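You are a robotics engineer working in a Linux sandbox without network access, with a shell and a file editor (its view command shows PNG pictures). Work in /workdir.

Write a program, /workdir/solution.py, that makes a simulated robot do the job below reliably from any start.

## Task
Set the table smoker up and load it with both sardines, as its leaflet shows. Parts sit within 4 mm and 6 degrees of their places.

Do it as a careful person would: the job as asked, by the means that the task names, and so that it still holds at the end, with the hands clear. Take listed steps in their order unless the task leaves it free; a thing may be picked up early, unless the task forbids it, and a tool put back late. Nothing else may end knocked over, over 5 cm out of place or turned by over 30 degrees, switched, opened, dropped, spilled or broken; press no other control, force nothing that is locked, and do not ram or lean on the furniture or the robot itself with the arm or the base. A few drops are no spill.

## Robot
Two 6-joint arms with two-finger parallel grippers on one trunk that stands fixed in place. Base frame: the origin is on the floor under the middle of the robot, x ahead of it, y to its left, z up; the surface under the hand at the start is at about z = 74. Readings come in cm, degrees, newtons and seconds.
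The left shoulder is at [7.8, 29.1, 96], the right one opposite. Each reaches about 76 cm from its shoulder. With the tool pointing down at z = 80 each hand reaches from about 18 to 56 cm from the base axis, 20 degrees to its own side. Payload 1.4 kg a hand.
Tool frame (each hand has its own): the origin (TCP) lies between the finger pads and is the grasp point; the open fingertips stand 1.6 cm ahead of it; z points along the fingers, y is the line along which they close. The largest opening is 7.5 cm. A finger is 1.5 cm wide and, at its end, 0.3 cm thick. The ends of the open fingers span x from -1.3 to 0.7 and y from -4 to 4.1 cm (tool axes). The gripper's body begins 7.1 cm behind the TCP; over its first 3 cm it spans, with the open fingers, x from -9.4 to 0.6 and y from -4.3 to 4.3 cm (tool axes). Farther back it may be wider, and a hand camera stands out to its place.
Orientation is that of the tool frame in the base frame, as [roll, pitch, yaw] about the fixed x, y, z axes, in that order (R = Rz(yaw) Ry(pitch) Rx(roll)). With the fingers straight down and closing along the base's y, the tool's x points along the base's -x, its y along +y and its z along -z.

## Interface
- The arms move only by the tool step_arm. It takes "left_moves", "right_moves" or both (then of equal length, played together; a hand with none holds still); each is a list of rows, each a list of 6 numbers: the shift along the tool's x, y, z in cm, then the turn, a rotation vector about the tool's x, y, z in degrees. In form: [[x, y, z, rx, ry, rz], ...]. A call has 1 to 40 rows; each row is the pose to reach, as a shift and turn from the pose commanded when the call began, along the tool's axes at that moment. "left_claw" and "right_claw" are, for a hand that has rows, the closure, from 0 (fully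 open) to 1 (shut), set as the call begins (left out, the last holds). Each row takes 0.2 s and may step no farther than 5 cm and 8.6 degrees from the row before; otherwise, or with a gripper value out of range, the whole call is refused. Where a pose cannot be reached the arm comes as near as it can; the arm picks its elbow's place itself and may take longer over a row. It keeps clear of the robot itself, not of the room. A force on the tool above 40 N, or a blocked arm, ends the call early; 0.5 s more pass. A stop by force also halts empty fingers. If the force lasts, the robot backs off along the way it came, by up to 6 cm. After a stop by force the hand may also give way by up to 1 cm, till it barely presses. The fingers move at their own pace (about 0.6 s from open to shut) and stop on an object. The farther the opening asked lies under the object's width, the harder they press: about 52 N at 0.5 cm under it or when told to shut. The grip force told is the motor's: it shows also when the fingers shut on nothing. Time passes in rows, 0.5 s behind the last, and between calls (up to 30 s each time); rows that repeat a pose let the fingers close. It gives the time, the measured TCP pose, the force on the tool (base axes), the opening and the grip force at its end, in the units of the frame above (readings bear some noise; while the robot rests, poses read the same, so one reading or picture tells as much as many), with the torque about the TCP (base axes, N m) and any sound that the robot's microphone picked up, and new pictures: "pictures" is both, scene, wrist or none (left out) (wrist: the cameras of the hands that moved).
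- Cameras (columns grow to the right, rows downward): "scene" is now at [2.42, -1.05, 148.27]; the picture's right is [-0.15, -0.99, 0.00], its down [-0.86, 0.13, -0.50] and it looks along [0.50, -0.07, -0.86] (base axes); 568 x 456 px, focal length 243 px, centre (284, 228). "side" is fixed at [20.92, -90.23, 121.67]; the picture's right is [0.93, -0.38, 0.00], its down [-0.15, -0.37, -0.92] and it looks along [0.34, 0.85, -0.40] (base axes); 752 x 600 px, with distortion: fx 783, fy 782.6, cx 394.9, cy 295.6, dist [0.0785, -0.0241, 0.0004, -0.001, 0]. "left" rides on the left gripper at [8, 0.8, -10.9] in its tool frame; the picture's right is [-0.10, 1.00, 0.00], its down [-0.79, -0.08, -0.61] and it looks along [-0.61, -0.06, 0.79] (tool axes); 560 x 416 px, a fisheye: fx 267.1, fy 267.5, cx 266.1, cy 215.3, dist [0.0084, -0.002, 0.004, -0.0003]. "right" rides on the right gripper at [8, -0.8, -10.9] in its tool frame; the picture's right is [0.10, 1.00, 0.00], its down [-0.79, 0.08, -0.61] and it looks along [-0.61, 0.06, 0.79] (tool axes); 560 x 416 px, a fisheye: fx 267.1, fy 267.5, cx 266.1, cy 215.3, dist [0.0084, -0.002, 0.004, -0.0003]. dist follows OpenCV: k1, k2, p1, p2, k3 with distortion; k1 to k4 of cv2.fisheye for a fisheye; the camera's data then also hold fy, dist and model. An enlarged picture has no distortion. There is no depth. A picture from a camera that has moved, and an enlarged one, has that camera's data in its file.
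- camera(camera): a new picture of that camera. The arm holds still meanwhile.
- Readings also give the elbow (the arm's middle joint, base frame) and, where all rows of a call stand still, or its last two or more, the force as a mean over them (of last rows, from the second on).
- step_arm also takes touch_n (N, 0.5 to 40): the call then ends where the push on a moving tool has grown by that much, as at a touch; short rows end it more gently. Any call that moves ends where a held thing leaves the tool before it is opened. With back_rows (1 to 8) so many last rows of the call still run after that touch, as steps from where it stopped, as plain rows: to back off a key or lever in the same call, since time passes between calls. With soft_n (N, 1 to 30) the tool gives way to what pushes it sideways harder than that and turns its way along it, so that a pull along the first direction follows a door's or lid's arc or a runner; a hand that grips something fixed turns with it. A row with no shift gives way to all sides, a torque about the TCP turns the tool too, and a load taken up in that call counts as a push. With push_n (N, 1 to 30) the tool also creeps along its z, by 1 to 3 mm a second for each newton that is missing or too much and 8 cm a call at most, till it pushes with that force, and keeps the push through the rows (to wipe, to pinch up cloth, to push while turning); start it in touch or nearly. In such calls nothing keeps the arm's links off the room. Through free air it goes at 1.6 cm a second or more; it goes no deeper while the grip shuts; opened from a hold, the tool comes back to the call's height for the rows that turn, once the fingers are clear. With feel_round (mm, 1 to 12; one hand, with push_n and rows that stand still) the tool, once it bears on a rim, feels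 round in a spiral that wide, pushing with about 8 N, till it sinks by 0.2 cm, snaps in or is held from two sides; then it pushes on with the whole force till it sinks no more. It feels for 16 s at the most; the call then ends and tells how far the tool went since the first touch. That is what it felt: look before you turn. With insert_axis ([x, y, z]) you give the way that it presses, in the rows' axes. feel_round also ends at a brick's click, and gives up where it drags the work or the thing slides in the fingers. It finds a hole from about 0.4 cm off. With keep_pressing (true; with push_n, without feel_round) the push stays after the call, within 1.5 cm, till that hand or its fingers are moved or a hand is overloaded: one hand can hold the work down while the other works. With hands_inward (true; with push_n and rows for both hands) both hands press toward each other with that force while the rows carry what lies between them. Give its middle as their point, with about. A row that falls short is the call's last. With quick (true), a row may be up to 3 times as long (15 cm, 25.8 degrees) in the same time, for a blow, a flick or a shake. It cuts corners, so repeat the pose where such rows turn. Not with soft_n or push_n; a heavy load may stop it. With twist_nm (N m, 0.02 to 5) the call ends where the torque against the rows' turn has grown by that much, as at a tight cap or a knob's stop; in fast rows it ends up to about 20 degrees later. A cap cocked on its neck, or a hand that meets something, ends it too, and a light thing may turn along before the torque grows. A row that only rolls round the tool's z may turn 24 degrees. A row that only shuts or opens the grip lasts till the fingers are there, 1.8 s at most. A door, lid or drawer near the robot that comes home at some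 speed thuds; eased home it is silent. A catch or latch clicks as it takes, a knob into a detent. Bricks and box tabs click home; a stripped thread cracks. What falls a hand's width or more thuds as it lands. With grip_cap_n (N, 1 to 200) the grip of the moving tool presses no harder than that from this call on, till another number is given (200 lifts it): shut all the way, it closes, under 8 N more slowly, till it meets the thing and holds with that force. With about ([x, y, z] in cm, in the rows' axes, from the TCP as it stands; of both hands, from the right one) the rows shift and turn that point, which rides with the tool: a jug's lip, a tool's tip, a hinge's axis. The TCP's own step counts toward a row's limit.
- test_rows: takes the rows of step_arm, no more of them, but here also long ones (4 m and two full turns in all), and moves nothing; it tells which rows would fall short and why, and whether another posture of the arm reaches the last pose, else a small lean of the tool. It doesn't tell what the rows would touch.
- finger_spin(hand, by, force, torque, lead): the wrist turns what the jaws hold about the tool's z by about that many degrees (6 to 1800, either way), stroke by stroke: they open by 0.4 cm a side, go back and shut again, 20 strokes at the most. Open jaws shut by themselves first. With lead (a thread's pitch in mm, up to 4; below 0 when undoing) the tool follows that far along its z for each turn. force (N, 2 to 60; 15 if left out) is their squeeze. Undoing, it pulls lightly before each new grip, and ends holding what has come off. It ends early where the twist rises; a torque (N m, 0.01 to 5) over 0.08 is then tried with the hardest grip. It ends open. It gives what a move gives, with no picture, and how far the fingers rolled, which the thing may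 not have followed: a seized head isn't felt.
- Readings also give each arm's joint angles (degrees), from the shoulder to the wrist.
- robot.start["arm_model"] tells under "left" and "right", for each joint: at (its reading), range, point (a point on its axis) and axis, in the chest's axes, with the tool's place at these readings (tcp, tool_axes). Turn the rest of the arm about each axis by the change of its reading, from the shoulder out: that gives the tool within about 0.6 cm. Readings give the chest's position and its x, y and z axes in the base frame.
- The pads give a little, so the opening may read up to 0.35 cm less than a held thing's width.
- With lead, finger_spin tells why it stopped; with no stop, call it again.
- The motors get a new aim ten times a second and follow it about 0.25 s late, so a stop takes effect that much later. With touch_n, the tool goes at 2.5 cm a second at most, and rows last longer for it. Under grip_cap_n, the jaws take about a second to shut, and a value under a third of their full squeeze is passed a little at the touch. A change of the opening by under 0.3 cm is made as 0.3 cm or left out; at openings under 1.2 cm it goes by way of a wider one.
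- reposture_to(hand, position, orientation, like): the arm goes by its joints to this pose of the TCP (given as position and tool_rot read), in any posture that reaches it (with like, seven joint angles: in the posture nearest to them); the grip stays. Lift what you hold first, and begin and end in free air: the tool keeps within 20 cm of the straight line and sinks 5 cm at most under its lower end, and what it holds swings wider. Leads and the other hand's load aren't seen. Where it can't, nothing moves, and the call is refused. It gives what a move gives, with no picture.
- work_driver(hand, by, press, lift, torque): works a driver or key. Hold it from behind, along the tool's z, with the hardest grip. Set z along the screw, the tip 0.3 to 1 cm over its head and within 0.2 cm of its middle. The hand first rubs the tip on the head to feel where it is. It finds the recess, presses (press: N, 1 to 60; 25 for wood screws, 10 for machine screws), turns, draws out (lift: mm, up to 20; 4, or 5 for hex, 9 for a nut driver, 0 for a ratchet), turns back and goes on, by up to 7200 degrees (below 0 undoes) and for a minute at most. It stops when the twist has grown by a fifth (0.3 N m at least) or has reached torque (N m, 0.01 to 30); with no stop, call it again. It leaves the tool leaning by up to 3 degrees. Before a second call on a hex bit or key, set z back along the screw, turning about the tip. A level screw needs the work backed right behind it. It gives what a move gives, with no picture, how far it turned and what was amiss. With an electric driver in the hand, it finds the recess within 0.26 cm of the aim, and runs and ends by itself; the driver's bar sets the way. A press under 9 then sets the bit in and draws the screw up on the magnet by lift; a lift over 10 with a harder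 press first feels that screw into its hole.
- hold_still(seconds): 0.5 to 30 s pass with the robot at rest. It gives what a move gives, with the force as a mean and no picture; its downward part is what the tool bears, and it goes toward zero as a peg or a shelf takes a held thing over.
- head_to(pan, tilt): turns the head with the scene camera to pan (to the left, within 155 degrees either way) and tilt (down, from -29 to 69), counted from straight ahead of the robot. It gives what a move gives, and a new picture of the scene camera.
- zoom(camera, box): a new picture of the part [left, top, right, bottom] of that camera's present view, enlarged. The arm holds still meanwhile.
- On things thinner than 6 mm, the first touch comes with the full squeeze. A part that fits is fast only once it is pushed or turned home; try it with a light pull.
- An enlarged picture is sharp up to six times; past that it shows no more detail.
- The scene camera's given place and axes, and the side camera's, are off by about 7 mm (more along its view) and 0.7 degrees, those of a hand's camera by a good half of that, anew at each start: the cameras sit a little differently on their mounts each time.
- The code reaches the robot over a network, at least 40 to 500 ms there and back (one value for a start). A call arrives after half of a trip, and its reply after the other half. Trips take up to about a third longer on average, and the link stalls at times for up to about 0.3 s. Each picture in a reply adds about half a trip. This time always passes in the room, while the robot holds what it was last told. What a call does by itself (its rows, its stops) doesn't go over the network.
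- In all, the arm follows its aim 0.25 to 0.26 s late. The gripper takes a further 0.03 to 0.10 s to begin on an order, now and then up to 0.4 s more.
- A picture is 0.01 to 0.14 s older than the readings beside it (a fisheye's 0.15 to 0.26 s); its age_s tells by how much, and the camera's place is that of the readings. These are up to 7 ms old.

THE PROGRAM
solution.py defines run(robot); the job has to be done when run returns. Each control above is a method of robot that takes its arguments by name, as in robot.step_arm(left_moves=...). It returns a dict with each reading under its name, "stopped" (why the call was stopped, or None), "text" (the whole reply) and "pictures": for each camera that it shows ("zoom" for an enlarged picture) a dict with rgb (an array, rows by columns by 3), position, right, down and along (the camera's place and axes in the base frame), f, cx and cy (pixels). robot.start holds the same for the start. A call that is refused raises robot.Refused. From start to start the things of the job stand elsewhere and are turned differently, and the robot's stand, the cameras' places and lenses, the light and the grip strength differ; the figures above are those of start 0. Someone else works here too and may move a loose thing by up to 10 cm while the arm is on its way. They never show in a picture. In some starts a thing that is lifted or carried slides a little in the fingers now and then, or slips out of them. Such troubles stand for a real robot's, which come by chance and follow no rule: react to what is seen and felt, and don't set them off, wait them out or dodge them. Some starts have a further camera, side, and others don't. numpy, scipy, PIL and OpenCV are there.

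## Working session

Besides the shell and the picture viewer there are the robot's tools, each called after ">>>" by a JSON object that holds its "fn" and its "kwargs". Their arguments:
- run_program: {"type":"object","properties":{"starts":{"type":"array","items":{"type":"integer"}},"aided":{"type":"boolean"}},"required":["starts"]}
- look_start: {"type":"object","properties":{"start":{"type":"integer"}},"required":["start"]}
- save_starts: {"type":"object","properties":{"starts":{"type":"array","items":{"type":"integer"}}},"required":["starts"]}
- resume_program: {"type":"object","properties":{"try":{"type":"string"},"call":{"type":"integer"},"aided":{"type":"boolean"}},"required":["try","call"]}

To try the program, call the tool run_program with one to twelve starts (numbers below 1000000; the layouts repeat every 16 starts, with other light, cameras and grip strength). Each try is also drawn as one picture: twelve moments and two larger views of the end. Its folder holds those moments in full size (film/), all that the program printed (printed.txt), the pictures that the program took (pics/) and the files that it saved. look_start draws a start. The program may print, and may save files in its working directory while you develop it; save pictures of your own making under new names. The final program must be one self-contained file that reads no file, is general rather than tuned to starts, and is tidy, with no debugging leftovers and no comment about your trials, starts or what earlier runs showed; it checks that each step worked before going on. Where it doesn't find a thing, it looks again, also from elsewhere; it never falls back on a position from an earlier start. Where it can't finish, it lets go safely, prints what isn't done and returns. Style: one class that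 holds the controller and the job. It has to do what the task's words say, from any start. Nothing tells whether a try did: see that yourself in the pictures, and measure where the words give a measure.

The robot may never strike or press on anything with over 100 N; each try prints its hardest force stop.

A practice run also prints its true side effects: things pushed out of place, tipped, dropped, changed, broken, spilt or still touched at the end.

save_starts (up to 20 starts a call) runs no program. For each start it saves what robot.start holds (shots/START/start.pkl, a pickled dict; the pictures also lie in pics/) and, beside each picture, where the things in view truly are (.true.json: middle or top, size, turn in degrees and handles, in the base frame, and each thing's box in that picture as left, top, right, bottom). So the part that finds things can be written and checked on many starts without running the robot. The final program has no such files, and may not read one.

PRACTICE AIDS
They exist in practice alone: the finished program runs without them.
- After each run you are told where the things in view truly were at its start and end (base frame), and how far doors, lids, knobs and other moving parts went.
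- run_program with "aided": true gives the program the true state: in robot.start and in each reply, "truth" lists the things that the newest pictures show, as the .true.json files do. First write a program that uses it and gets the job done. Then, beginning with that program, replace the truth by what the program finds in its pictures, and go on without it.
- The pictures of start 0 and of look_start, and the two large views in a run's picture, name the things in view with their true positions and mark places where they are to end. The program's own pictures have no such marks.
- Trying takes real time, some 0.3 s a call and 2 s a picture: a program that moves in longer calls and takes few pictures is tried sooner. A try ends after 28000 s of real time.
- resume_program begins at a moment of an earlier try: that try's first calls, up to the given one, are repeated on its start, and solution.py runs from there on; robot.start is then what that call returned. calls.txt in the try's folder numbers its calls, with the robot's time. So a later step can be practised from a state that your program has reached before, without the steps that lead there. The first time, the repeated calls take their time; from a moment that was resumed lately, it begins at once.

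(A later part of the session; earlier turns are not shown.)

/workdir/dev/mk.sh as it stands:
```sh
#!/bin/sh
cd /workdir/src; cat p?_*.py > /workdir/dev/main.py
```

```bash
cd /workdir; rm -f dev/limit; sh dev/mk.sh; cat dev/tracer.py; cat dev/tr.sh; python -c "import ast;ast.parse(open('dev/main.py').read())"
```

```text
"""development wrapper: logs what main.SmokerJob does into trace.txt and a tape for replay"""
import main, pickle, time, traceback, os, builtins
from main import *
np.set_printoptions(linewidth=220,suppress=True)
NAME={'smoker stand':'stand','spirit burner':'burner','smoke pan':'pan','wood chip cup':'cup','drip plate':'plate','wire rack':'rack','smoker lid':'lid','sardine tray':'tray','sardine':'sardine'}
MID={'stand':3.7,'burner':1.8,'pan':3.9,'cup':1,'plate':1.7,'rack':1.5,'sardine':.8,'lid':1.9,'tray':.45}
def f(a,n=2): return '['+' '.join('%.*f'%(n,v) for v in np.ravel(a)).replace('0.','.') +']' if n==2 and np.abs(a).max()<9.9 else '['+' '.join('%.*f'%(n,v) for v in np.ravel(a))+']'
def six(d): return f(d[:3])+f(np.degrees(d[3:]),1)
def lean(g): return -round(np.degrees(np.arctan2(g.pose[2,0],-g.pose[2,2])))
def centre(s,n): return apply(s.world(n),[0,0,MID[kind(n)]])
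def true_of(s,truth,n):
    c=[t for t in truth or () if NAME.get(t['name'])==kind(n)]
    if not c: return None
    t=min(c,key=lambda t:np.linalg.norm(t['centre']-centre(s,n)))
    return t if kind(n)!='sardine' or np.linalg.norm(t['centre']-centre(s,n))<4 else None
def rel_error(s,truth,a,b):
    """error of a's place relative to b, in b's axes, and of the relative yaw; true relative place"""
    A,B=true_of(s,truth,a),true_of(s,truth,b)
    if not A or not B: return None
    tr=flat(yaw=-B['yaw'])[:3,:3]@(np.array(A['centre'])-B['centre']); e=flat(yaw=-heading(s.world(b)))[:3,:3]@(centre(s,a)-centre(s,b))
    if abs((B['yaw']-heading(s.world(b))+180)%360-180)>90: tr=tr*[-1,-1,1]
    y=((heading(s.world(a))-heading(s.world(b)))-(A['yaw']-B['yaw'])+90)%180-90
    return np.r_[e-tr,y*(kind(a) not in ROUND)],np.r_[tr[:2],tr[2]+MID[kind(b)]-MID[kind(a)]-SEATS[kind(a)].height,((A['yaw']-B['yaw']+90)%180-90)*(kind(a) not in ROUND),A.get('tilt',0)]
class Traced(SmokerJob):
    def __init__(s,robot):
        s.out=open('trace.txt','w'); s.n=0; s.t0=time.time(); s.clock=0; s.moves=[]; s.events=[]; s.truth=None; s.tape=[]; s.jumps=[]; s.inobs=False; s.trims=0; s.depth=0
        main.print=lambda *a:(s.log('TROUBLE',' '.join(map(str,a))[:90]),s.events.append((round(s.clock),' '.join(map(str,a)).replace('hand was stopped: stopped in row','').replace('the ','')[:46])))
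        super().__init__(robot)
    def log(s,*a): builtins.print(*a,file=s.out,flush=True)
    def taped(s,op,*a,fn=None):
        if not s.depth: s.tape.append((op,a,dict(unsure=set(s.unsure),lost=set(s.lost),given_scene=s.given.get('scene'),known=set(s.local),done=list(s.done))))
        s.depth+=1
        try: return fn()
        finally: s.depth-=1
    def note(s,r):
        s.clock=r.get('clock',s.clock); s.reply=r; s.truth=r.get('truth',s.truth)
        odd={k:v for k,v in r.items() if 'reach' in k or 'sound' in k or 'heard' in k or 'micro' in k}
        if odd: s.log('  !!',odd)
        return s.taped('note',{k:v for k,v in r.items() if k not in('pictures','text','truth','arm_model')},fn=lambda:SmokerJob.note(s,r))
    def put(s,name,parent,T,c):
        old=s.relative(parent,name)[0] if name in s.local and name in PARTS and not (parent and name in s.chain(parent)) else None
        s.taped('put',name,parent,T,c,old,fn=lambda:SmokerJob.put(s,name,parent,T,c))
    def lay_flat(s,*a): s.taped('lay_flat',*a,fn=lambda:SmokerJob.lay_flat(s,*a))
    def doubt(s,name,c):
        if s.inobs and np.any(c): s.jumps.append(name)
        s.taped('doubt',name,c,fn=lambda:SmokerJob.doubt(s,name,c))
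    def look(s,hand,*focus):
        r=s.robot.camera(camera=hand); s.truth=r.get('truth',s.truth)
        return s.observe(hand+' camera',r['pictures'][hand],focus)
    def enlarge(s,points):
        z=s.robot.zoom
        class R:
            def zoom(_,**k):
                r=z(**k); s.truth=r.get('truth',s.truth); return r
        keep,s.robot=s.robot,R()
        try: return super().enlarge(points)
        finally: s.robot=keep
    def observe(s,camera,picture,focus):
        s.n+=1; before={n:s.world(n) for n in s.local}; s.jumps=[]; s.inobs=True
        state=pickle.dumps({k:getattr(s,k) for k in('parent','local','given','covariance','opening','unsure','done','lost')})
        sh=s.taped('observe',camera,s.n,focus,s.truth,fn=lambda:SmokerJob.observe(s,camera,picture,focus)); s.inobs=False
        os.makedirs('obs',exist_ok=True)
        pickle.dump(dict(camera=camera,picture={k:(v if k!='rgb' else cv2.imencode('.png',v)[1]) for k,v in picture.items()},focus=focus,state=state,after={n:inv(s.world(camera))@s.world(n) for n in s.local},opening=dict(s.opening)),open('obs/%03d.pkl'%s.n,'wb'))
        h=camera.split()[0]
        txt=' '.join('%s%s%s%.0f'%(n[:3]+n[-1]*(' ' in n),'J'*(n in s.jumps),'*' if n in focus else ' ',100*v*LEAST_SHARE[kind(n)]) for n,v in sh.items() if n in focus or v<.6)
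        mv=' '.join(six(between(inv(before[camera])@before[n],inv(s.world(camera))@s.world(n))) for n in focus[:1] if n in s.local)
        e=rel_error(s,s.truth,*focus[:2]) if len(focus)>=2 and h=='scene' else None
        s.log('   #%d %s %s %s'%(s.n,h[0],txt+' handJ*'*any(x in s.jumps for x in HANDS),mv),'err'+f(e[0][:3])+'%.1f'%e[0][3] if e else '')
        return sh
    def drive(s,hand,route):
        q0=joints(hand,s.given[hand])[:6]
        super().drive(hand,route)
        q1=joints(hand,s.given[hand])[:6]; e=between(forward(hand,route[-1]),s.given[hand])
        s.moves.append(dict(hand=hand,q0=q0,route=np.array(route),q1=q1,aim=joints(hand,s.command[hand])[:6],free=not getattr(s,'low',0),load=[n for n in PARTS if n in s.local and s.parent[n]==hand],sag=s.sag(hand,q1),F=s.reply.get(hand+'_wrist_force'),lag=s.lag[hand].copy()))
        s.log('     drive' if len(route)==3 else '  move',hand[0],len(route),'dq',f(route[-1]-q0,1),'qerr',f(q1-route[-1],1),'err',f(e[:3]),'F',f(s.reply[hand+'_wrist_force'],0))
    def state(s,frame,points,goal):
        m=s.miss(frame,points,goal); return '%s side %.2f z%s'%(f(m.mean(0)[:2]),np.linalg.norm(m[:,:2],axis=1).max(),f([-m[:,2].max(),-m[:,2].min()]))
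    def trim(s,frame,points,goal,w):
        s.trims+=1; r=super().trim(frame,points,goal,w); s.log('      ->',s.state(frame,points,goal),'' if r else 'stall'); return r
    def steer(s,frame,points,goal,watch,a):
        t=s.trims; super().steer(frame,points,goal,watch,a); s.log(' steer',frame,s.trims-t,s.state(frame,points,goal()))
    def lower(s,frame,points,above,level,a):
        t=s.trims; s.low=1
        try: h=super().lower(frame,points,above,level,a)
        finally: s.low=0
        s.log(' lower',frame,'%.1f'%level,s.trims-t,s.state(frame,points,above(level)),'F',f(s.reply[s.holder(frame)+'_wrist_force'],0)); return h
    def relax(s,hand,lag):
        super().relax(hand,lag); s.log(' relax',hand)
    def grip(s,hand,opening,*a):
        super().grip(hand,opening,*a); s.log('  grip',hand,'%.1f'%opening,'->',s.opening[hand],s.reply[hand+'_grip_force'])
    def pick(s,name,hand,grasp):
        s.log('PICK',name,hand,'lean',lean(grasp),f(grasp.pose[:3,3],1),'side %.0f'%heading(s.world(name)@grasp.pose),'t=%.0f'%s.clock)
        return super().pick(name,hand,grasp)
    def seat(s,place,far):
        goal=s.world(SEATS[kind(s.hold.name)].support)@place
        s.log('SEAT',s.hold.name,'far' if far else 'NEAR',f(goal[:3,3],1),'strain %.1f'%strain(s.hold.hand,goal@inv(s.local[s.hold.name])))
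        if not far: s.events.append((round(s.clock),'reseat '+s.hold.name))
        return super().seat(place,far)
    def put_down(s,goal):
        s.log('PUT',s.hold.name,f(goal[:3,3],1),'%.0f'%heading(goal)); s.events.append((round(s.clock),'put '+s.hold.name))
        return super().put_down(goal)
    def drop(s):
        z=s.world(s.hold.name)[2,3]; super().drop(); s.log('DROP',s.hold.name,'from %.1f'%z,f(s.world(s.hold.name)[:3,3],1))
    def arrange(s):
        a=s.world('stand'); r=super().arrange()
        if r: s.log('ARRANGED',f(a[:2,3],1),'%.0f'%heading(a),'->',f(s.world('stand')[:2,3],1),'%.0f'%heading(s.world('stand')))
        return r
    def to_do(s):
        r=super().to_do()
        return [] if os.path.exists('/workdir/dev/limit') and len(s.done)>=int(open('/workdir/dev/limit').read()) and not s.lost else r
    def take_stock(s):
        super().take_stock()
        bad=[]
        for n in PARTS:
            t=true_of(s,s.truth,n)
            if t and np.linalg.norm((centre(s,n)-t['centre'])[:2])>2.5: bad.append(n)
        if bad: s.log('WRONG',bad)
    def seated(s,name):
        r=super().seated(name); e=rel_error(s,s.truth,name,SEATS[kind(name)].support)
        if (name in s.done)!=r or (not r and s.offset(name)[0]<3): s.log('SEATED' if r else 'UNSEATED',name,f(s.offset(name)),'true '+f(e[1],1)+' err'+f(e[0]) if e else '')
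        return r
    def find(s):
        names=[n for n in PARTS if n in s.lost]
        try: super().find()
        finally: s.log('FOUND',' '.join('%s%s%.0f'%(n[:3],f(s.world(n)[:2,3],0),heading(s.world(n))) for n in names if n not in s.lost),'missing',s.lost or '')
def run(robot):
    for h in HANDS:
        if h not in robot.start.setdefault('pictures',{}): robot.start['pictures'][h]=robot.camera(camera=h)['pictures'][h]
    j=Traced(robot)
    if os.path.exists('/workdir/dev/inject.pkl'):
        for k,v in pickle.loads(pickle.load(open('/workdir/dev/inject.pkl','rb'))['state']).items():
            if k in('parent','local','covariance','unsure','done','lost'): setattr(j,k,v)
    try: j.run()
    except Exception:
        j.log(traceback.format_exc()); print(traceback.format_exc()[-400:])
    j.log('END')
    pickle.dump(j.moves,open('moves.pkl','wb')); pickle.dump((j.tape,{h:j.given[h+' camera'] for h in HANDS}),open('tape.pkl','wb'))
    print('done',len(j.done),'looks',j.n,'real %.0f'%(time.time()-j.t0),j.events)
#!/bin/sh
# tr.sh run level [from-pattern] [lines]; level 0: steps, 1: +steer/lower, 2: +looks/moves, 3: all
case $2 in 0) F='^[A-Z]\|^  !!';; 1) F='^[^ ]\|^ [^ ]\|^  !!\|J\*';; 2) F='^ \{0,3\}[^ ]';; *) F='.';; esac
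awk -v p="${3:-FOUND}" 'index($0,p){f=1} f' $(ls -d /workdir/runs/$1* | head -1)/trace.txt | grep "$F" | cut -c1-170 | head -${4:-90}
```

```bash
cd /workdir; sh dev/tr.sh 021_start59 1 FOUND 70; echo; sh dev/tr.sh 021_start91 0 FOUND 60
```

```text
FOUND sta[60 -1]93 pan[53 24]87 lid[37 22]97 pla[59 -25]91 bur[44 -12]-0 tra[43 2]95 sar[46 2]-85 sar[40 2]-85 rac[38 -29]98 cup[35 -13]-0 missing 
PICK burner right lean 40 [0.0 0.0 1.8] side 135 t=4
 steer right 3 [-.05 -.03] side 0.07 z[-.04 .01]
 lower right 0.1 3 [-.14 -.20] side 0.25 z[-.08 -.06] F [-2 -3 2]
SEAT burner far [60.4 -0.9 74.6] strain 0.0
 steer burner 3 [.00 -.03] side 0.03 z[.05 .05]
 lower burner 0.0 3 [-.12 -.03] side 0.13 z[.12 .12] F [-2 -0 2]
 relax right
SEATED burner [.02 .01 .04 .00] true [-0.0 -0.0 0.0 0.0 0.0] err[-.01 -.02 -.01 .00]
PICK plate right lean 20 [0.0 0.0 3.0] side -179 t=84
 steer right 2 [.04 .02] side 0.05 z[-.32 -.29]
 lower right 0.1 3 [.10 -.03] side 0.11 z[-.24 -.21] F [-6 -1 4]
PUT plate [56.0 -28.0 74.0] 180
 lower plate -0.1 4 [-.18 .02] side 0.19 z[.15 .21] F [2 1 4]
 relax right
ARRANGED [60.7 -0.9] 93 -> [61.1 -0.6] 93
PICK stand left lean 45 [0.0 0.0 0.9] side -177 t=169
 steer left 1 [-.09 .10] side 0.14 z[.10 .14]
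 lower left 0.1 2 [-.01 .06] side 0.07 z[.08 .10] F [-6 4 1]
   #47 l staJ*83 [-.00 -.02 -.08][0.2 2.1 -0.8] 
   #48 l staJ*80 [-.01 -.05 .05][-3.2 1.1 -0.2] 
TROUBLE the left hand was stopped: stopped in row 17 (left hand): the arm was blocked; the command
 relax left
PICK stand right lean 40 [0.0 0.0 0.9] side -126 t=225
 steer right 4 [.12 -.08] side 0.16 z[-.13 -.09]
 lower right 0.1 3 [-.22 -.12] side 0.27 z[.09 .14] F [-3 -0 2]
   #59 r staJ*78 [-.02 .02 .06][-2.6 -0.0 -0.4] 
 lower right -0.2 3 [.35 .28] side 0.47 z[.34 .36] F [-5 -2 -1]
 relax right
   #63 r staJ*75 [.09 -.21 -.07][1.6 1.6 2.3] 
ARRANGED [60.6 -4.3] 69 -> [54.2 -14.2] 9
PICK pan left lean 20 [0.0 5.7 6.6] side 87 t=298
 steer left 1 [-.01 -.04] side 0.05 z[.09 .12]
 lower left 0.1 5 [.10 .08] side 0.15 z[.06 .21] F [-5 -0 1]
PUT pan [58.0 16.0 74.0] 120
 lower pan -0.1 2 [.03 -.00] side 0.04 z[-.03 .12] F [-3 1 -3]
 relax left
PICK pan left lean 50 [2.0 -5.7 6.6] side 121 t=357
 steer left 1 [-.13 .08] side 0.16 z[.27 .29]
 lower left 0.1 5 [.06 -.06] side 0.11 z[-.18 -.10] F [-2 0 1]
SEAT pan far [54.1 -14.5 80.2] strain 0.8
   #86 s sta*74 panJ*71 handJ* [-.06 1.75 -.35][-3.2 0.1 -0.3] err[.16 .00 .02]1.3
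   #88 s sta*69 panJ*72 handJ* [-.06 .22 -.08][-0.4 -0.5 -0.4] err[.44 -.14 -.61]0.8
   #90 s sta*73 panJ*82 handJ* [-.24 -.22 -.19][0.5 -0.3 -0.1] err[.39 -.15 -.60]0.4
 steer pan 14 [.06 .00] side 0.08 z[.31 .48]
 lower pan 0.2 9 [-.03 .05] side 0.09 z[-.06 .34] F [-6 7 -4]
   #96 s sta*81 panJ*72 handJ* [-1.46 3.75 -3.25][-4.8 1.4 0.5] err[-3.74 2.10 -.43]-1.0
   #98 s sta*85 panJ*82 handJ* [-.49 1.47 -.07][-0.1 -0.4 -0.1] err[-4.81 2.67 -1.11]-0.8
   #99 l pan*88 sta*82 handJ* [.10 .71 .52][-2.4 0.3 0.1] 
   #102 s sta*79 panJ*56 handJ* [-1.59 4.61 -2.45][-4.2 0.1 0.0] err[-7.14 2.28 -1.28]-0.0
   #103 l pan*76 sta*75 handJ* [.04 .41 -.03][-4.1 0.3 0.1] 
TROUBLE the left hand does not get where it should
PUT pan [58.0 16.0 74.0] 120
   #107 l panJ*79 [-.03 -.37 -.31][1.7 -0.1 0.3] 
 lower pan -0.1 4 [.02 .02] side 0.03 z[.01 .11] F [-8 -0 -3]
 relax left
   #111 l pan*73 handJ* [.61 .74 5.60][-9.1 2.0 0.5] 
   #114 s panJ*76 [-.20 -.19 -.20][0.4 -1.2 1.2] 
PICK pan left lean 50 [2.0 -5.7 6.6] side 120 t=527
 steer left 3 [-.07 -.02] side 0.09 z[.05 .10]
 lower left 0.1 6 [.07 -.01] side 0.09 z[.05 .09] F [-2 -1 2]
SEAT pan far [54.1 -14.4 80.2] strain 0.7
 steer pan 4 [.06 .02] side 0.07 z[-.04 .13]
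 lower pan 0.2 8 [-.03 .09] side 0.10 z[.23 .35] F [-3 5 1]
 lower pan 0.0 5 [-.13 .13] side 0.18 z[.35 .53] F [-9 12 -2]
 steer pan 15 [.21 .28] side 0.40 z[-.01 .27]
 lower pan 0.2 6 [-.15 .14] side 0.27 z[.16 .60] F [-6 6 -3]
 steer pan 7 [.00 -.03] side 0.04 z[-.01 .33]
 lower pan 0.2 8 [-.24 .10] side 0.37 z[-.07 .27] F [0 -1 3]
 steer pan 5 [.04 -.10] side 0.13 z[-.30 .39]

FOUND sta[62 -1]93 pan[55 24]87 lid[38 22]97 pla[61 -25]92 bur[46 -12]-0 tra[45 2]96 sar[42 2]-84 sar[47 2]-84 rac[40 -29]98 cup[37 -13]-0 missing 
PICK burner right lean 45 [0.0 0.0 1.8] side 135 t=4
SEAT burner far [62.2 -0.6 74.6] strain 0.0
SEATED burner [.09 .01 .06 .00] true [-0.1 0.1 0.0 0.0 0.0] err[.02 -.05 -.01 -.00]
PICK plate right lean 25 [0.0 0.0 3.0] side -178 t=107
PUT plate [56.0 -28.0 74.0] -0
ARRANGED [62.2 -0.6] 93 -> [62.2 -0.6] 93
PICK stand left lean 45 [0.0 0.0 0.9] side -177 t=200
ARRANGED [62.2 -0.6] 93 -> [58.8 -8.5] 39
PICK stand right lean 30 [0.0 0.0 0.9] side -156 t=288
ARRANGED [58.7 -8.2] 39 -> [52.5 -13.4] 9
PICK pan left lean 20 [0.0 5.7 6.6] side 87 t=356
PUT pan [58.0 20.0 74.0] 140
PICK pan left lean 50 [2.0 -5.7 6.6] side 140 t=432
SEAT pan far [52.4 -13.6 80.2] strain 0.0
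TROUBLE the left hand does not get where it should
PUT pan [58.0 20.0 74.0] 140
PICK pan left lean 50 [0.0 -5.7 6.6] side 140 t=578
SEAT pan far [52.5 -13.7 80.2] strain 0.4
SEATED pan [.07 .00 .06 .13] true [-0.0 -0.1 -0.0 0.0 0.0] err[.06 .02 -.00 .13]
PICK cup right lean 20 [0.0 0.0 1.4] side -75 t=772
SEAT cup far [52.5 -13.7 80.5] strain 0.0
SEATED cup [.06 .00 .03 .00] true [-0.2 0.0 0.1 0.0 0.0] err[.14 -.07 -.07 .00]
PICK plate right lean 25 [0.0 0.0 3.0] side 179 t=976
SEAT plate far [52.9 -13.7 80.6] strain 0.0
SEATED plate [.06 .04 .10 .23] true [-0.1 -0.1 0.1 0.0 0.0] err[.08 .02 -.03 .23]
PICK rack right lean 20 [0.0 0.0 2.0] side 98 t=1105
SEAT rack far [52.9 -13.7 84.2] strain 0.0
SEATED rack [.11 .04 .10 .02] true [-0.1 0.1 0.0 0.0 0.0] err[.05 -.00 .04 -.02]
PICK sardine 1 right lean 5 [-1.2 0.0 0.8] side -85 t=1219
PUT sardine 1 [36.0 -30.0 74.0] -80
PICK sardine 1 right lean 20 [-1.2 0.0 0.8] side 98 t=1310
SEAT sardine 1 far [52.4 -10.9 84.6] strain 0.0
SEATED sardine 1 [.14 .00 .14 1.81] true [0.2 -2.7 0.0 2.0 0.0] err[-.13 -.03 .00 -.19]
PICK sardine 2 left lean 30 [-1.2 0.0 0.8] side 95 t=1406
PUT sardine 2 [36.0 -20.0 74.0] -80
PICK sardine 2 right lean 15 [-1.2 0.0 0.8] side 100 t=1491
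SEAT sardine 2 far [53.3 -16.5 84.6] strain 0.0
SEATED sardine 2 [.11 .01 .20 .38] true [0.1 2.7 0.0 0.0 0.0] err[-.07 .01 .01 .38]
PICK lid right lean 40 [0.0 0.0 2.7] side -128 t=1597
SEAT lid far [52.8 -13.7 87.3] strain 0.0
SEATED lid [.14 .00 .25 .23] true [0.0 0.1 0.1 -1.0 0.0] err[-.05 .04 -.05 .77]
TROUBLE The smoker is set up and loaded.
END
```

```bash
cd /workdir; sh dev/tr.sh 021_start59 2 "SEAT pan" 45; echo; sh dev/tr.sh 021_start91 2 "SEAT pan" 40
```

```text
SEAT pan far [54.1 -14.5 80.2] strain 0.8
  move l 36 dq [-45.8 9.9 -35.7 26.1 74.6 -93.2] qerr [-0.0 -1.1 -3.3 0.8 0.5 -0.1] err [.47 -.41 3.00] F [-2 2 -5]
   #85 l pan*83 sta*64 [.00 -.00 -.01][0.0 -0.1 -0.0] 
   #86 s sta*74 panJ*71 handJ* [-.06 1.75 -.35][-3.2 0.1 -0.3] err[.16 .00 .02]1.3
  move l 8 dq [0.2 -0.0 7.3 -5.2 -1.4 -0.3] qerr [-0.0 0.1 3.5 -1.9 -0.3 0.0] err [-.30 .23 -1.84] F [-3 3 -1]
   #87 l pan*87 sta*80 [-.19 -.80 -.66][2.9 -0.9 -0.3] 
   #88 s sta*69 panJ*72 handJ* [-.06 .22 -.08][-0.4 -0.5 -0.4] err[.44 -.14 -.61]0.8
  move l 9 dq [-0.0 0.1 -6.2 5.0 0.1 0.0] qerr [-0.2 0.5 1.8 -0.7 -0.4 0.1] err [-.42 -.01 -1.46] F [-5 6 -5]
   #89 l pan*86 sta*81 [-.05 .04 .10][-0.4 -0.4 -0.1] 
   #90 s sta*73 panJ*82 handJ* [-.24 -.22 -.19][0.5 -0.3 -0.1] err[.39 -.15 -.60]0.4
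   #91 l pan*85 sta*84 [-.03 -.10 -.08][0.4 -0.1 -0.0] 
   #92 s sta*77 pan*46 [-.03 -.04 .09][0.1 0.1 0.1] err[.55 -.22 -.87]0.3
   #93 l pan*85 sta*79 [-.00 .01 -.00][-0.0 -0.0 -0.0] 
   #94 s sta*73 pan*46 [-.03 .11 .07][0.1 0.2 0.1] err[.56 -.23 -.91]-0.1
 steer pan 14 [.06 .00] side 0.08 z[.31 .48]
 lower pan 0.2 9 [-.03 .05] side 0.09 z[-.06 .34] F [-6 7 -4]
   #95 l pan*87 sta*81 [-.00 .00 .00][-0.0 -0.0 -0.0] 
   #96 s sta*81 panJ*72 handJ* [-1.46 3.75 -3.25][-4.8 1.4 0.5] err[-3.74 2.10 -.43]-1.0
  move l 8 dq [-0.0 0.8 -6.3 5.0 0.1 0.0] qerr [0.1 -0.6 0.8 -1.1 -0.1 0.0] err [.18 -.16 .35] F [7 -8 -4]
   #97 l pan*80 [.05 -.54 1.74][-2.6 -0.0 0.2] 
   #98 s sta*85 panJ*82 handJ* [-.49 1.47 -.07][-0.1 -0.4 -0.1] err[-4.81 2.67 -1.11]-0.8
   #99 l pan*88 sta*82 handJ* [.10 .71 .52][-2.4 0.3 0.1] 
   #100 s sta*69 pan*13 [-.00 -.00 -.01][0.0 0.0 -0.0] err[-2.57 -.27 -.73]0.5
   #101 l pan*88 sta*88 [.01 .00 .03][-0.0 0.0 -0.0] 
   #102 s sta*79 panJ*56 handJ* [-1.59 4.61 -2.45][-4.2 0.1 0.0] err[-7.14 2.28 -1.28]-0.0
   #103 l pan*76 sta*75 handJ* [.04 .41 -.03][-4.1 0.3 0.1] 
   #104 s sta*70 pan*31 [-.00 -.00 -.00][0.0 0.0 -0.0] err[-4.27 -.64 -.89]2.1
TROUBLE the left hand does not get where it should
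  move l 53 dq [63.9 -70.2 83.4 32.2 -47.8 54.8] qerr [-0.4 0.7 2.8 1.9 1.2 0.1] err [-2.08 -.41 -1.01] F [-4 -2 -6]
   #105 s   
   #106 s   
PUT pan [58.0 16.0 74.0] 120
  move l 43 dq [-20.3 55.4 -51.9 -40.1 -37.3 25.7] qerr [0.0 0.0 -1.6 1.3 0.9 0.1] err [.29 .27 .61] F [1 0 -0]
   #107 l panJ*79 [-.03 -.37 -.31][1.7 -0.1 0.3] 
   #108 s pan*84 [2.06 -2.34 1.22][2.6 1.1 -2.0] 
  move l 8 dq [1.7 -2.5 9.8 -3.2 -2.1 3.1] qerr [0.0 0.6 1.6 -1.5 0.3 -0.3] err [-.39 .13 -1.30] F [11 -0 -6]
   #109 l pan*79 [-.01 .00 -.02][-0.0 -0.0 0.1] 
   #110 s pan*83 [.27 .19 .13][0.1 0.2 0.1] 
  move l 4 dq [0.2 0.2 -1.4 0.6 -0.3 0.4] qerr [-0.2 -0.1 1.1 0.5 0.2 0.1] err [-.71 -.12 -.61] F [-11 -1 -4]
 lower pan -0.1 4 [.02 .02] side 0.03 z[.01 .11] F [-8 -0 -3]
 relax left
  grip left 2.0 -> 1.98 0.0
  move l 12 dq [0.0 -3.8 -5.7 9.5 -0.0 0.0] qerr [-0.0 -0.2 0.4 -1.2 -0.3 -0.0] err [.24 -.10 .13] F [-1 -0 -3]
   #111 l pan*73 handJ* [.61 .74 5.60][-9.1 2.0 0.5] 
  move l 24 dq [17.6 -48.3 43.4 38.3 40.8 -31.0] qerr [-0.0 -0.8 -0.2 0.7 -0.3 -0.2] err [-.17 -.18 .41] F [4 0 2]

SEAT pan far [52.4 -13.6 80.2] strain 0.0
  move l 42 dq [-52.7 12.5 -38.7 33.6 74.3 -78.6] qerr [0.0 -0.3 -0.4 0.2 -0.2 -0.0] err [.03 -.11 .46] F [0 0 -6]
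   #86 l pan*83 sta*69 [.02 -.02 -.05][0.2 -0.1 -0.2] 
   #87 s sta*79 panJ*56 handJ* [-1.48 5.95 1.23][-9.1 -3.5 3.9] err[-4.43 1.93 -4.75]-1.3
  move l 9 dq [0.4 -4.3 8.4 -16.3 4.5 2.8] qerr [0.1 0.8 -0.6 0.5 -0.3 -0.5] err [.08 -.06 -.52] F [7 -12 -3]
   #88 l pan*66 sta*82 handJ* [-.00 .51 1.46][0.6 0.2 -1.2] 
   #89 s sta*61 pan*21 [-.00 .01 -.01][0.0 0.0 -0.0] err[-1.47 -.15 -2.79]-4.0
   #90 l pan*78 sta*81 [-.01 .05 .09][-0.3 0.1 -0.2] 
   #91 s sta*92 pan*13 [-.00 .00 -.01][0.0 0.0 -0.0] err[-1.64 .06 -3.04]-3.7
   #92 l pan*76 sta*71 [.00 .03 .04][-0.2 0.0 -0.0] 
   #93 s sta*90 panJ*58 handJ* [-.61 -3.65 -1.36][13.2 -4.7 -1.3] err[-.23 .10 .16]0.1
   #94 l pan*83 sta*85 [.09 .89 -.21][-1.9 0.7 0.2] 
   #95 s sta*71 panJ*72 handJ* [-1.59 4.49 -1.99][-7.5 -3.6 3.5] err[-4.02 2.15 -.69]-0.7
TROUBLE the left hand does not get where it should
  move l 51 dq [63.8 -47.1 48.4 31.4 -41.5 57.8] qerr [0.1 0.8 0.2 1.2 0.6 0.1] err [-.65 .04 -.28] F [0 -1 -2]
   #96 s   
   #97 s   
PUT pan [58.0 20.0 74.0] 140
  move l 46 dq [-16.0 40.1 -18.5 -68.3 -35.1 4.8] qerr [-0.0 -0.1 -0.3 0.5 0.1 -0.2] err [-.00 .01 .11] F [1 0 -1]
   #98 l pan*73 [-.21 -.53 1.12][0.2 -0.2 -1.1] 
   #99 s pan*80 [4.23 -3.12 -.52][2.8 7.9 -6.1] 
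  move l 9 dq [1.0 -0.2 2.8 4.7 6.1 9.8] qerr [0.1 -0.1 0.2 -0.4 -0.2 0.1] err [.01 .04 .01] F [7 -1 -7]
   #100 l pan*73 [-.01 -.00 .01][-0.0 -0.1 -0.0] 
   #101 s pan*80 [.51 .23 -.03][-0.1 0.4 0.0] 
  move l 4 dq [0.4 1.2 -0.1 -0.8 0.3 0.3] qerr [-0.0 0.0 0.2 -0.3 0.4 0.0] err [.02 .09 -.09] F [-9 -1 -3]
 lower pan -0.1 3 [-.28 .36] side 0.53 z[.59 .76] F [-6 -1 -2]
 relax left
  grip left 2.0 -> 1.98 0.1
  move l 12 dq [-0.0 -5.4 -4.3 9.7 0.0 -0.0] qerr [-0.1 0.0 0.3 -0.5 0.1 -0.1] err [.02 -.04 -.10] F [-1 -0 -4]
   #102 l pan*68 handJ* [.29 .12 2.11][-7.4 0.7 0.5] 
  move l 22 dq [13.5 -37.1 20.2 58.1 30.6 -15.4] qerr [-0.1 -0.6 0.0 0.8 0.2 0.2] err [-.34 -.07 .31] F [6 0 1]
   #103 s   
   #104 s   
   #105 s pan*75 [-.00 .03 -.03][0.1 -0.2 0.2] 
PICK pan left lean 50 [0.0 -5.7 6.6] side 140 t=578
  move l 23 dq [-16.6 40.2 -25.1 -58.0 -28.8 12.6] qerr [0.1 0.0 -0.0 -0.4 -0.2 -0.0] err [.16 .06 .10] F [-9 0 1]
  grip left 3.0 -> 2.98 0.0
   #106 l pan*67 [-.08 -.12 -.27][0.4 0.2 -0.5] 
  move l 8 dq [0.0 4.0 3.4 -6.4 0.2 -0.0] qerr [-0.0 -0.2 0.7 -0.2 0.3 0.0] err [-.23 .07 -.18] F [-0 0 3]
   #107 l rac 35 pan*68 [.02 .02 -.09][-0.0 -0.1 0.2] 
```

```bash
cd /workdir; cat dev/ov.py | head -40; cd dev; OMP_NUM_THREADS=1 python ov.py 021_start91 a.png 87 93 95; OMP_NUM_THREADS=1 python ov.py 021_start59 b.png 86 92 96
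```

```text
"""ov.py run out n1 n2 ... : overlays of fitted poses on logged pictures"""
import sys,glob,pickle
from main import *
def load(run,n):
    d=pickle.load(open(sorted(glob.glob("/workdir/runs/%s*/obs/%03d.pkl"%(run,n)),key=len)[0],'rb'))
    d['picture']['rgb']=cv2.imdecode(d['picture']['rgb'],1); return d
COL=[(255,0,0),(0,255,0),(0,255,255),(255,255,0),(255,0,255),(255,128,0)]
def draw(d,k=1.,raw=False):
    p=d['picture']; im=cv2.resize(p['rgb'],None,fx=k,fy=k,interpolation=cv2.INTER_CUBIC)
    A=d['after']
    if not raw:
      for i,n in enumerate(x for x in A if x in PARTS):
        bl=[(SHAPES[kind(o)],A[o],-.02) for o in A if o in PARTS and o!=n]+[(gripper_shape(d['opening'][h]),A[h],.1) for h in HANDS]
        pts=seen_edges(p,[(SHAPES[kind(n)],EYE)],A[n],bl,260)[0]
        for u,v in project(p,apply(A[n],pts)): cv2.circle(im,(int((u+.5)*k*4-2),int((v+.5)*k*4-2)),3,COL[i%6],-1,cv2.LINE_AA,2)
    return im
if __name__=='__main__':
    run,out=sys.argv[1:3]; ims=[]; k=1.; cols=2
    for a in sys.argv[3:]:
        if a[0]=='k': k=float(a[1:]); continue
        if a[0]=='c': cols=int(a[1:]); continue
        im=draw(load(run,int(a.strip('r'))),k,'r' in a); c=np.zeros((int(456*k),int(568*k),3),np.uint8); c[:im.shape[0],:im.shape[1]]=im[:c.shape[0],:c.shape[1]]
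        cv2.putText(c,a,(4,16),0,.5,(255,255,0),1); ims.append(c)
    while len(ims)%cols: ims.append(0*ims[0])
    cv2.imwrite('/workdir/v/'+out,np.vstack([np.hstack(ims[i:i+cols]) for i in range(0,len(ims),cols)])[...,::-1])
```

```bash
cd /workdir; cat src/p3_vision.py
```

```text
# ---------------------------------------------------------------- pictures

DIRECTIONS = 12
Match = namedtuple('Match', 'pose share score count information pull')


def camera_pose(picture):
    u, _, v = np.linalg.svd(np.array([picture['right'], picture['down'], picture['along']], float).T)
    return pose(picture['position'], u @ v)


def project(picture, points):
    """Pixels of points given in the camera's frame."""
    if picture.get('model') == 'fisheye':
        r = np.hypot(points[..., 0], points[..., 1]) + 1e-9
        a = np.arctan2(r, points[..., 2])
        scale = a * np.polyval(np.r_[np.array(picture['dist'])[::-1], 1], a * a) / r
    else:
        scale = 1 / np.maximum(points[..., 2], 1e-3)
    focal = np.array([picture['f'], picture.get('fy', picture['f'])])
    return points[..., :2] * scale[..., None] * focal + [picture['cx'] - .5, picture['cy'] - .5]


def in_view(picture, points):
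    pixels = project(picture, points)
    inside = ((pixels > 2) & (pixels < np.array(picture['rgb'].shape[1::-1]) - 3)).all(-1)
    return inside & (points[..., 2] > np.maximum(.56 * np.linalg.norm(points, axis=-1), 1))


def with_edges(picture, cover=(), fish=None):
    """The picture with its gradient tensor and, for each direction, the distance to the nearest edge in quarter pixels.
    Edges are left out within the hull of cover, points in the camera's frame. For a fish at that distance, thin bright
    lines such as wires are left out too, and the blue-green of its back counts for more."""
    light = np.log(picture['rgb'].astype(np.float32) + 30)
    if fish:
        wire = cv2.getStructuringElement(cv2.MORPH_ELLIPSE, (int(.45 * picture['f'] / fish) // 2 * 2 + 1,) * 2)
        light = np.dstack([cv2.morphologyEx(light.mean(2), cv2.MORPH_OPEN, wire),
                           4 * cv2.GaussianBlur(light[..., 1:].mean(2) - light[..., 0], (0, 0), 1.2)])
    light = cv2.GaussianBlur(light, (0, 0), .9)
    gx, gy = cv2.Scharr(light, -1, 1, 0) / 32, cv2.Scharr(light, -1, 0, 1) / 32
    xx, xy, yy = (gx * gx).mean(2), (gx * gy).mean(2), (gy * gy).mean(2)
    angle, strength = .5 * np.arctan2(2 * xy, xx - yy), np.sqrt(np.hypot(2 * xy, xx - yy))
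    noise = max(.008, 3 * float(np.percentile(strength, 35)))
    if len(cover):
        mask = np.ones_like(strength)
        cv2.fillConvexPoly(mask, cv2.convexHull(np.clip(project(picture, cover), -2000, 2000).astype(np.int32)), 0)
        mask = cv2.erode(mask, np.ones((9, 9)))
        xx, xy, yy, strength = xx * mask, xy * mask, yy * mask, strength * mask
    x, y = np.meshgrid(*(np.arange(n, dtype=np.float32) for n in strength.shape[::-1]))
    ridge = strength > noise
    for side in (-1, 1):
        ridge &= strength >= cv2.remap(strength, x + side * np.cos(angle), y + side * np.sin(angle), cv2.INTER_LINEAR)
    nearest = []
    for k in range(DIRECTIONS):
        on = ridge & (np.cos(2 * (angle - k * np.pi / DIRECTIONS)) > np.cos(2.2 * np.pi / DIRECTIONS))
        on &= cv2.boxFilter(on.astype(np.uint8), -1, (5, 5), normalize=False) >= 4
        nearest.append(np.minimum(4 * cv2.distanceTransform((~on).astype(np.uint8), cv2.DIST_L2, 3), 255))
    return dict(picture, cover=cover, tensor=np.dstack([xx, xy, yy]), noise=noise, nearest=np.array(nearest, np.uint8))


def seen_edges(picture, members, T, blockers, count):
    """Edge points of members, (shape, pose in a frame that is at T from the camera), which neither they nor
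    blockers, (shape, pose from the camera, margin), hide; with their directions and edge numbers."""
    found = []
    blockers = list(blockers) + [(shape, T @ M, -.02) for shape, M in members]
    for index, (shape, M) in enumerate(members):
        points, ways, numbers = outline(shape, inv(T @ M)[:3, 3], .15 if shape.body else .3)
        found.append((apply(M, points), ways @ M[:3, :3].T, np.where(numbers < 0, -1, numbers + 1000 * index)))
    points, ways, numbers = (np.concatenate(column) for column in zip(*found))
    keep = np.flatnonzero(in_view(picture, apply(T, points)))
    for shape, B, margin in blockers:
        keep = keep[~hidden(shape, apply(inv(B) @ T, points[keep]), inv(B)[:3, 3], margin)]
    keep = keep[np.linspace(0, len(keep) - 1, min(count, len(keep))).astype(int)]
    return points[keep], ways[keep], numbers[keep]


def linearised(picture, T, points, ways):
    """Pixels of edge points, the edges' normals there, and how the pixels move with a nudge of T."""
    placed = apply(T, points)
    pixels = project(picture, placed)
    slope = np.stack([project(picture, placed + step) - pixels for step in np.eye(3) * 1e-3], -1) * 1e3
    along = (slope @ (ways @ T[:3, :3].T)[..., None])[..., 0]
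    along /= np.linalg.norm(along, axis=1)[:, None] + 1e-9
    return pixels, np.c_[-along[:, 1], along[:, 0]], np.concatenate([slope, np.cross((placed - T[:3, 3])[:, None], slope)], -1)


def direction_bins(normals):
    return np.round(np.arctan2(normals[:, 1], normals[:, 0]) / np.pi * DIRECTIONS).astype(int) % DIRECTIONS


def signs(numbers):
    return np.where(numbers < 0, -1, 1)


def search(picture, members, T0, covariance, blockers, tries=1200):
    """The pose near T0 whose edges lie closest to the picture's, by an annealed random search."""
    random = np.random.default_rng(0)
    root = np.linalg.cholesky(covariance + 1e-10 * np.eye(6))
    height, width = picture['rgb'].shape[:2]
    best, pool, blur = np.zeros(6), None, None
    while True:
        T = nudge(T0, root @ best)
        points, ways, numbers = seen_edges(picture, members, T, blockers, 200)
        if len(points) < 12:
            return T
        pixels, normals, slope = linearised(picture, T, points, ways)
        slope = slope @ root
        across = np.einsum('ni,nij->nj', normals, slope)
        stiffness = across.T @ across / len(points)
        if pool is None:
            if np.trace(stiffness) < .7:
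                return T
            blur = float(np.clip(np.sqrt(np.trace(stiffness)) / 3, 1.5, 9))
            pool = np.vstack([best, 1.3 * random.standard_normal((2 * tries, 6))])
        else:
            steps = random.standard_normal((tries, 6)) @ np.linalg.cholesky(np.linalg.inv(2 * np.eye(6) + stiffness / blur ** 2)).T
            pool = np.vstack([pool, pool[(random.random(tries) ** 2 * len(pool)).astype(int)] + steps * random.uniform(.3, 1.2, (tries, 1))])
        x, y = (np.clip(pixels[:, i] + (pool - best) @ slope[:, i].T + .5, 0, size - 1).astype(int) for i, size in enumerate((width, height)))
        gain = 1 / (1 + (np.arange(256) / 4 / blur) ** 2)
        score = gain[picture['nearest'].ravel()[(direction_bins(normals) * height + y) * width + x]] @ signs(numbers) / len(points)
        pool = pool[np.argsort(.004 * (pool ** 2).sum(1) - score)[:60]]
        best = pool[0]
        if blur < 1.1:
            return nudge(T0, root @ best)
        blur *= .72


def edge_offsets(picture, pixels, normals, reach):
    """How far along its normal each point is from an edge of the picture (99 for none), and that edge's weight."""
    steps = np.arange(-reach - .5, reach + .6, .5)
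    places = (pixels[:, None] + steps[:, None] * normals[:, None]).astype(np.float32)
    xx, xy, yy = np.moveaxis(cv2.remap(picture['tensor'], places[..., 0], places[..., 1], cv2.INTER_LINEAR), -1, 0)
    nx, ny = normals[:, :1], normals[:, 1:]
    across = xx * nx * nx + 2 * xy * nx * ny + yy * ny * ny
    profile = cv2.GaussianBlur(np.sqrt(np.maximum(across - 4 * (xx + yy - across), 0)).astype(np.float32), (5, 1), .9)
    before, here, after = profile[:, :-2], profile[:, 1:-1], profile[:, 2:]
    peak = (here >= before) & (here > after) & (here > .8 * picture['noise'])
    offset = steps[1:-1] + .25 * (before - after) / np.minimum(before - 2 * here + after, -1e-9)
    weight = here / (here + 2 * picture['noise'])
    chosen = np.arange(len(pixels)), np.where(peak, weight / (1 + (2 * offset / reach) ** 2), 0).argmax(1)
    return np.where(peak[chosen], offset[chosen], 99.), weight[chosen] * peak[chosen]


def match(picture, members, T0, covariance, blockers=()):
    """Fits members, expected at T0 from the camera, to the picture's edges. Gives the pose, the share of their edge
    points that met an edge, a finer score, and the evidence on the nudge from T0 as an information matrix and vector."""
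    T = search(picture, members, T0, covariance, blockers)
    prior = np.linalg.inv(covariance + 1e-10 * np.eye(6))
    for turn_number, reach in enumerate((3, 3, 2.5, 2.5, 2, 2)):
        if turn_number % 3 == 0:
            points, ways, numbers = seen_edges(picture, members, T, blockers, 600)
        if len(points) < 12:
            return Match(T0, 0., 0., 0, np.zeros((6, 6)), np.zeros(6))
        pixels, normals, slope = linearised(picture, T, points, ways)
        across = np.einsum('ni,nij->nj', normals, slope)
        offset, weight = edge_offsets(picture, pixels, normals, reach)
        variance = .3 ** 2 + (.03 * np.linalg.norm(across[:, :3], axis=1)) ** 2
        _, edge, size = np.unique(numbers, return_inverse=True, return_counts=True)
        weighted = across.T * weight * (numbers >= 0) / variance / (1 + offset ** 2 / (4 * variance)) ** 2 / (2 + size[edge] / 4)
        information, pull = weighted @ across, weighted @ (offset + across @ between(T0, T))
        T = nudge(T0, np.linalg.solve(information + prior, pull))
    met = np.abs(offset[numbers >= 0]) < 1.5
    return Match(T, met.sum() / max(len(met), 1), np.mean(signs(numbers) / (1 + offset ** 2)), len(met), information, pull)


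def tempered(found, floor):
    """A match's evidence, made no surer than the covariance floor allows."""
    softening = np.linalg.inv(np.eye(6) + found.information @ floor)
    return softening @ found.information, softening @ found.pull


def from_above(picture, camera, region):
    """The picture as its camera would take it looking straight down, cut to a region (x0, x1, y0, y1) of the table."""
    x0, x1, y0, y1 = region
    above, scale = pose(camera[:3, 3], np.diag([1., -1, -1])), 9
    view = dict(f=scale * (camera[2, 3] - TABLE), cx=scale * (camera[0, 3] - x0), cy=scale * (y1 - camera[1, 3]))
    x, y = np.meshgrid(np.arange(x0, x1, 1 / scale) + .5 / scale, np.arange(y1, y0, -1 / scale) - .5 / scale)
    pixels = project(picture, apply(inv(camera), np.dstack([x, y, np.full_like(x, TABLE)]))).astype(np.float32)
    rgb = cv2.remap(picture['rgb'], pixels[..., 0], pixels[..., 1], cv2.INTER_LINEAR, borderMode=cv2.BORDER_REFLECT)
    return with_edges(dict(view, rgb=rgb)), above


def candidates(view, above, region, members, level, step, yaws, count=6):
    """The likeliest places for members lying flat at that level, in a view from above."""
    xs, ys = np.arange(region[0], region[1], step), np.arange(region[2], region[3], step)
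    gain = (1 / (1 + (np.arange(256) / 4 / (5 * step)) ** 2)).astype(np.float32)
    gains = gain[np.pad(view['nearest'], ((0, 0), (1, 1), (1, 1)), constant_values=255)]
    scores = np.zeros((len(yaws), len(ys), len(xs)), np.float32)
    for score, yaw in zip(scores, yaws):
        T = inv(above) @ flat(xs.mean(), ys.mean(), level, yaw)
        points, ways, numbers = seen_edges(view, members, T, (), 100)
        pixels, normals, slope = linearised(view, T, points, ways)
        for (u, v), k, scale, sign in zip(pixels + 1.5, direction_bins(normals), slope[:, 0, 0], signs(numbers)):
            rows = np.clip(v - scale * (ys - ys.mean()), 0, gains.shape[1] - 1).astype(int)
            columns = np.clip(u + scale * (xs - xs.mean()), 0, gains.shape[2] - 1).astype(int)
            score += int(sign) * gains[k][rows][:, columns]
    places = []
    for _ in range(count):
        k, j, i = np.unravel_index(scores.argmax(), scores.shape)
        places.append(flat(xs[i], ys[j], level, yaws[k]))
        alike = np.abs((np.array(yaws) - yaws[k] + 180) % 360 - 180) < 100
        scores[np.ix_(alike | (yaws[-1] < 180), np.abs(ys - ys[j]) < 2.5, np.abs(xs - xs[i]) < 2.5)] = 0
    return places
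```

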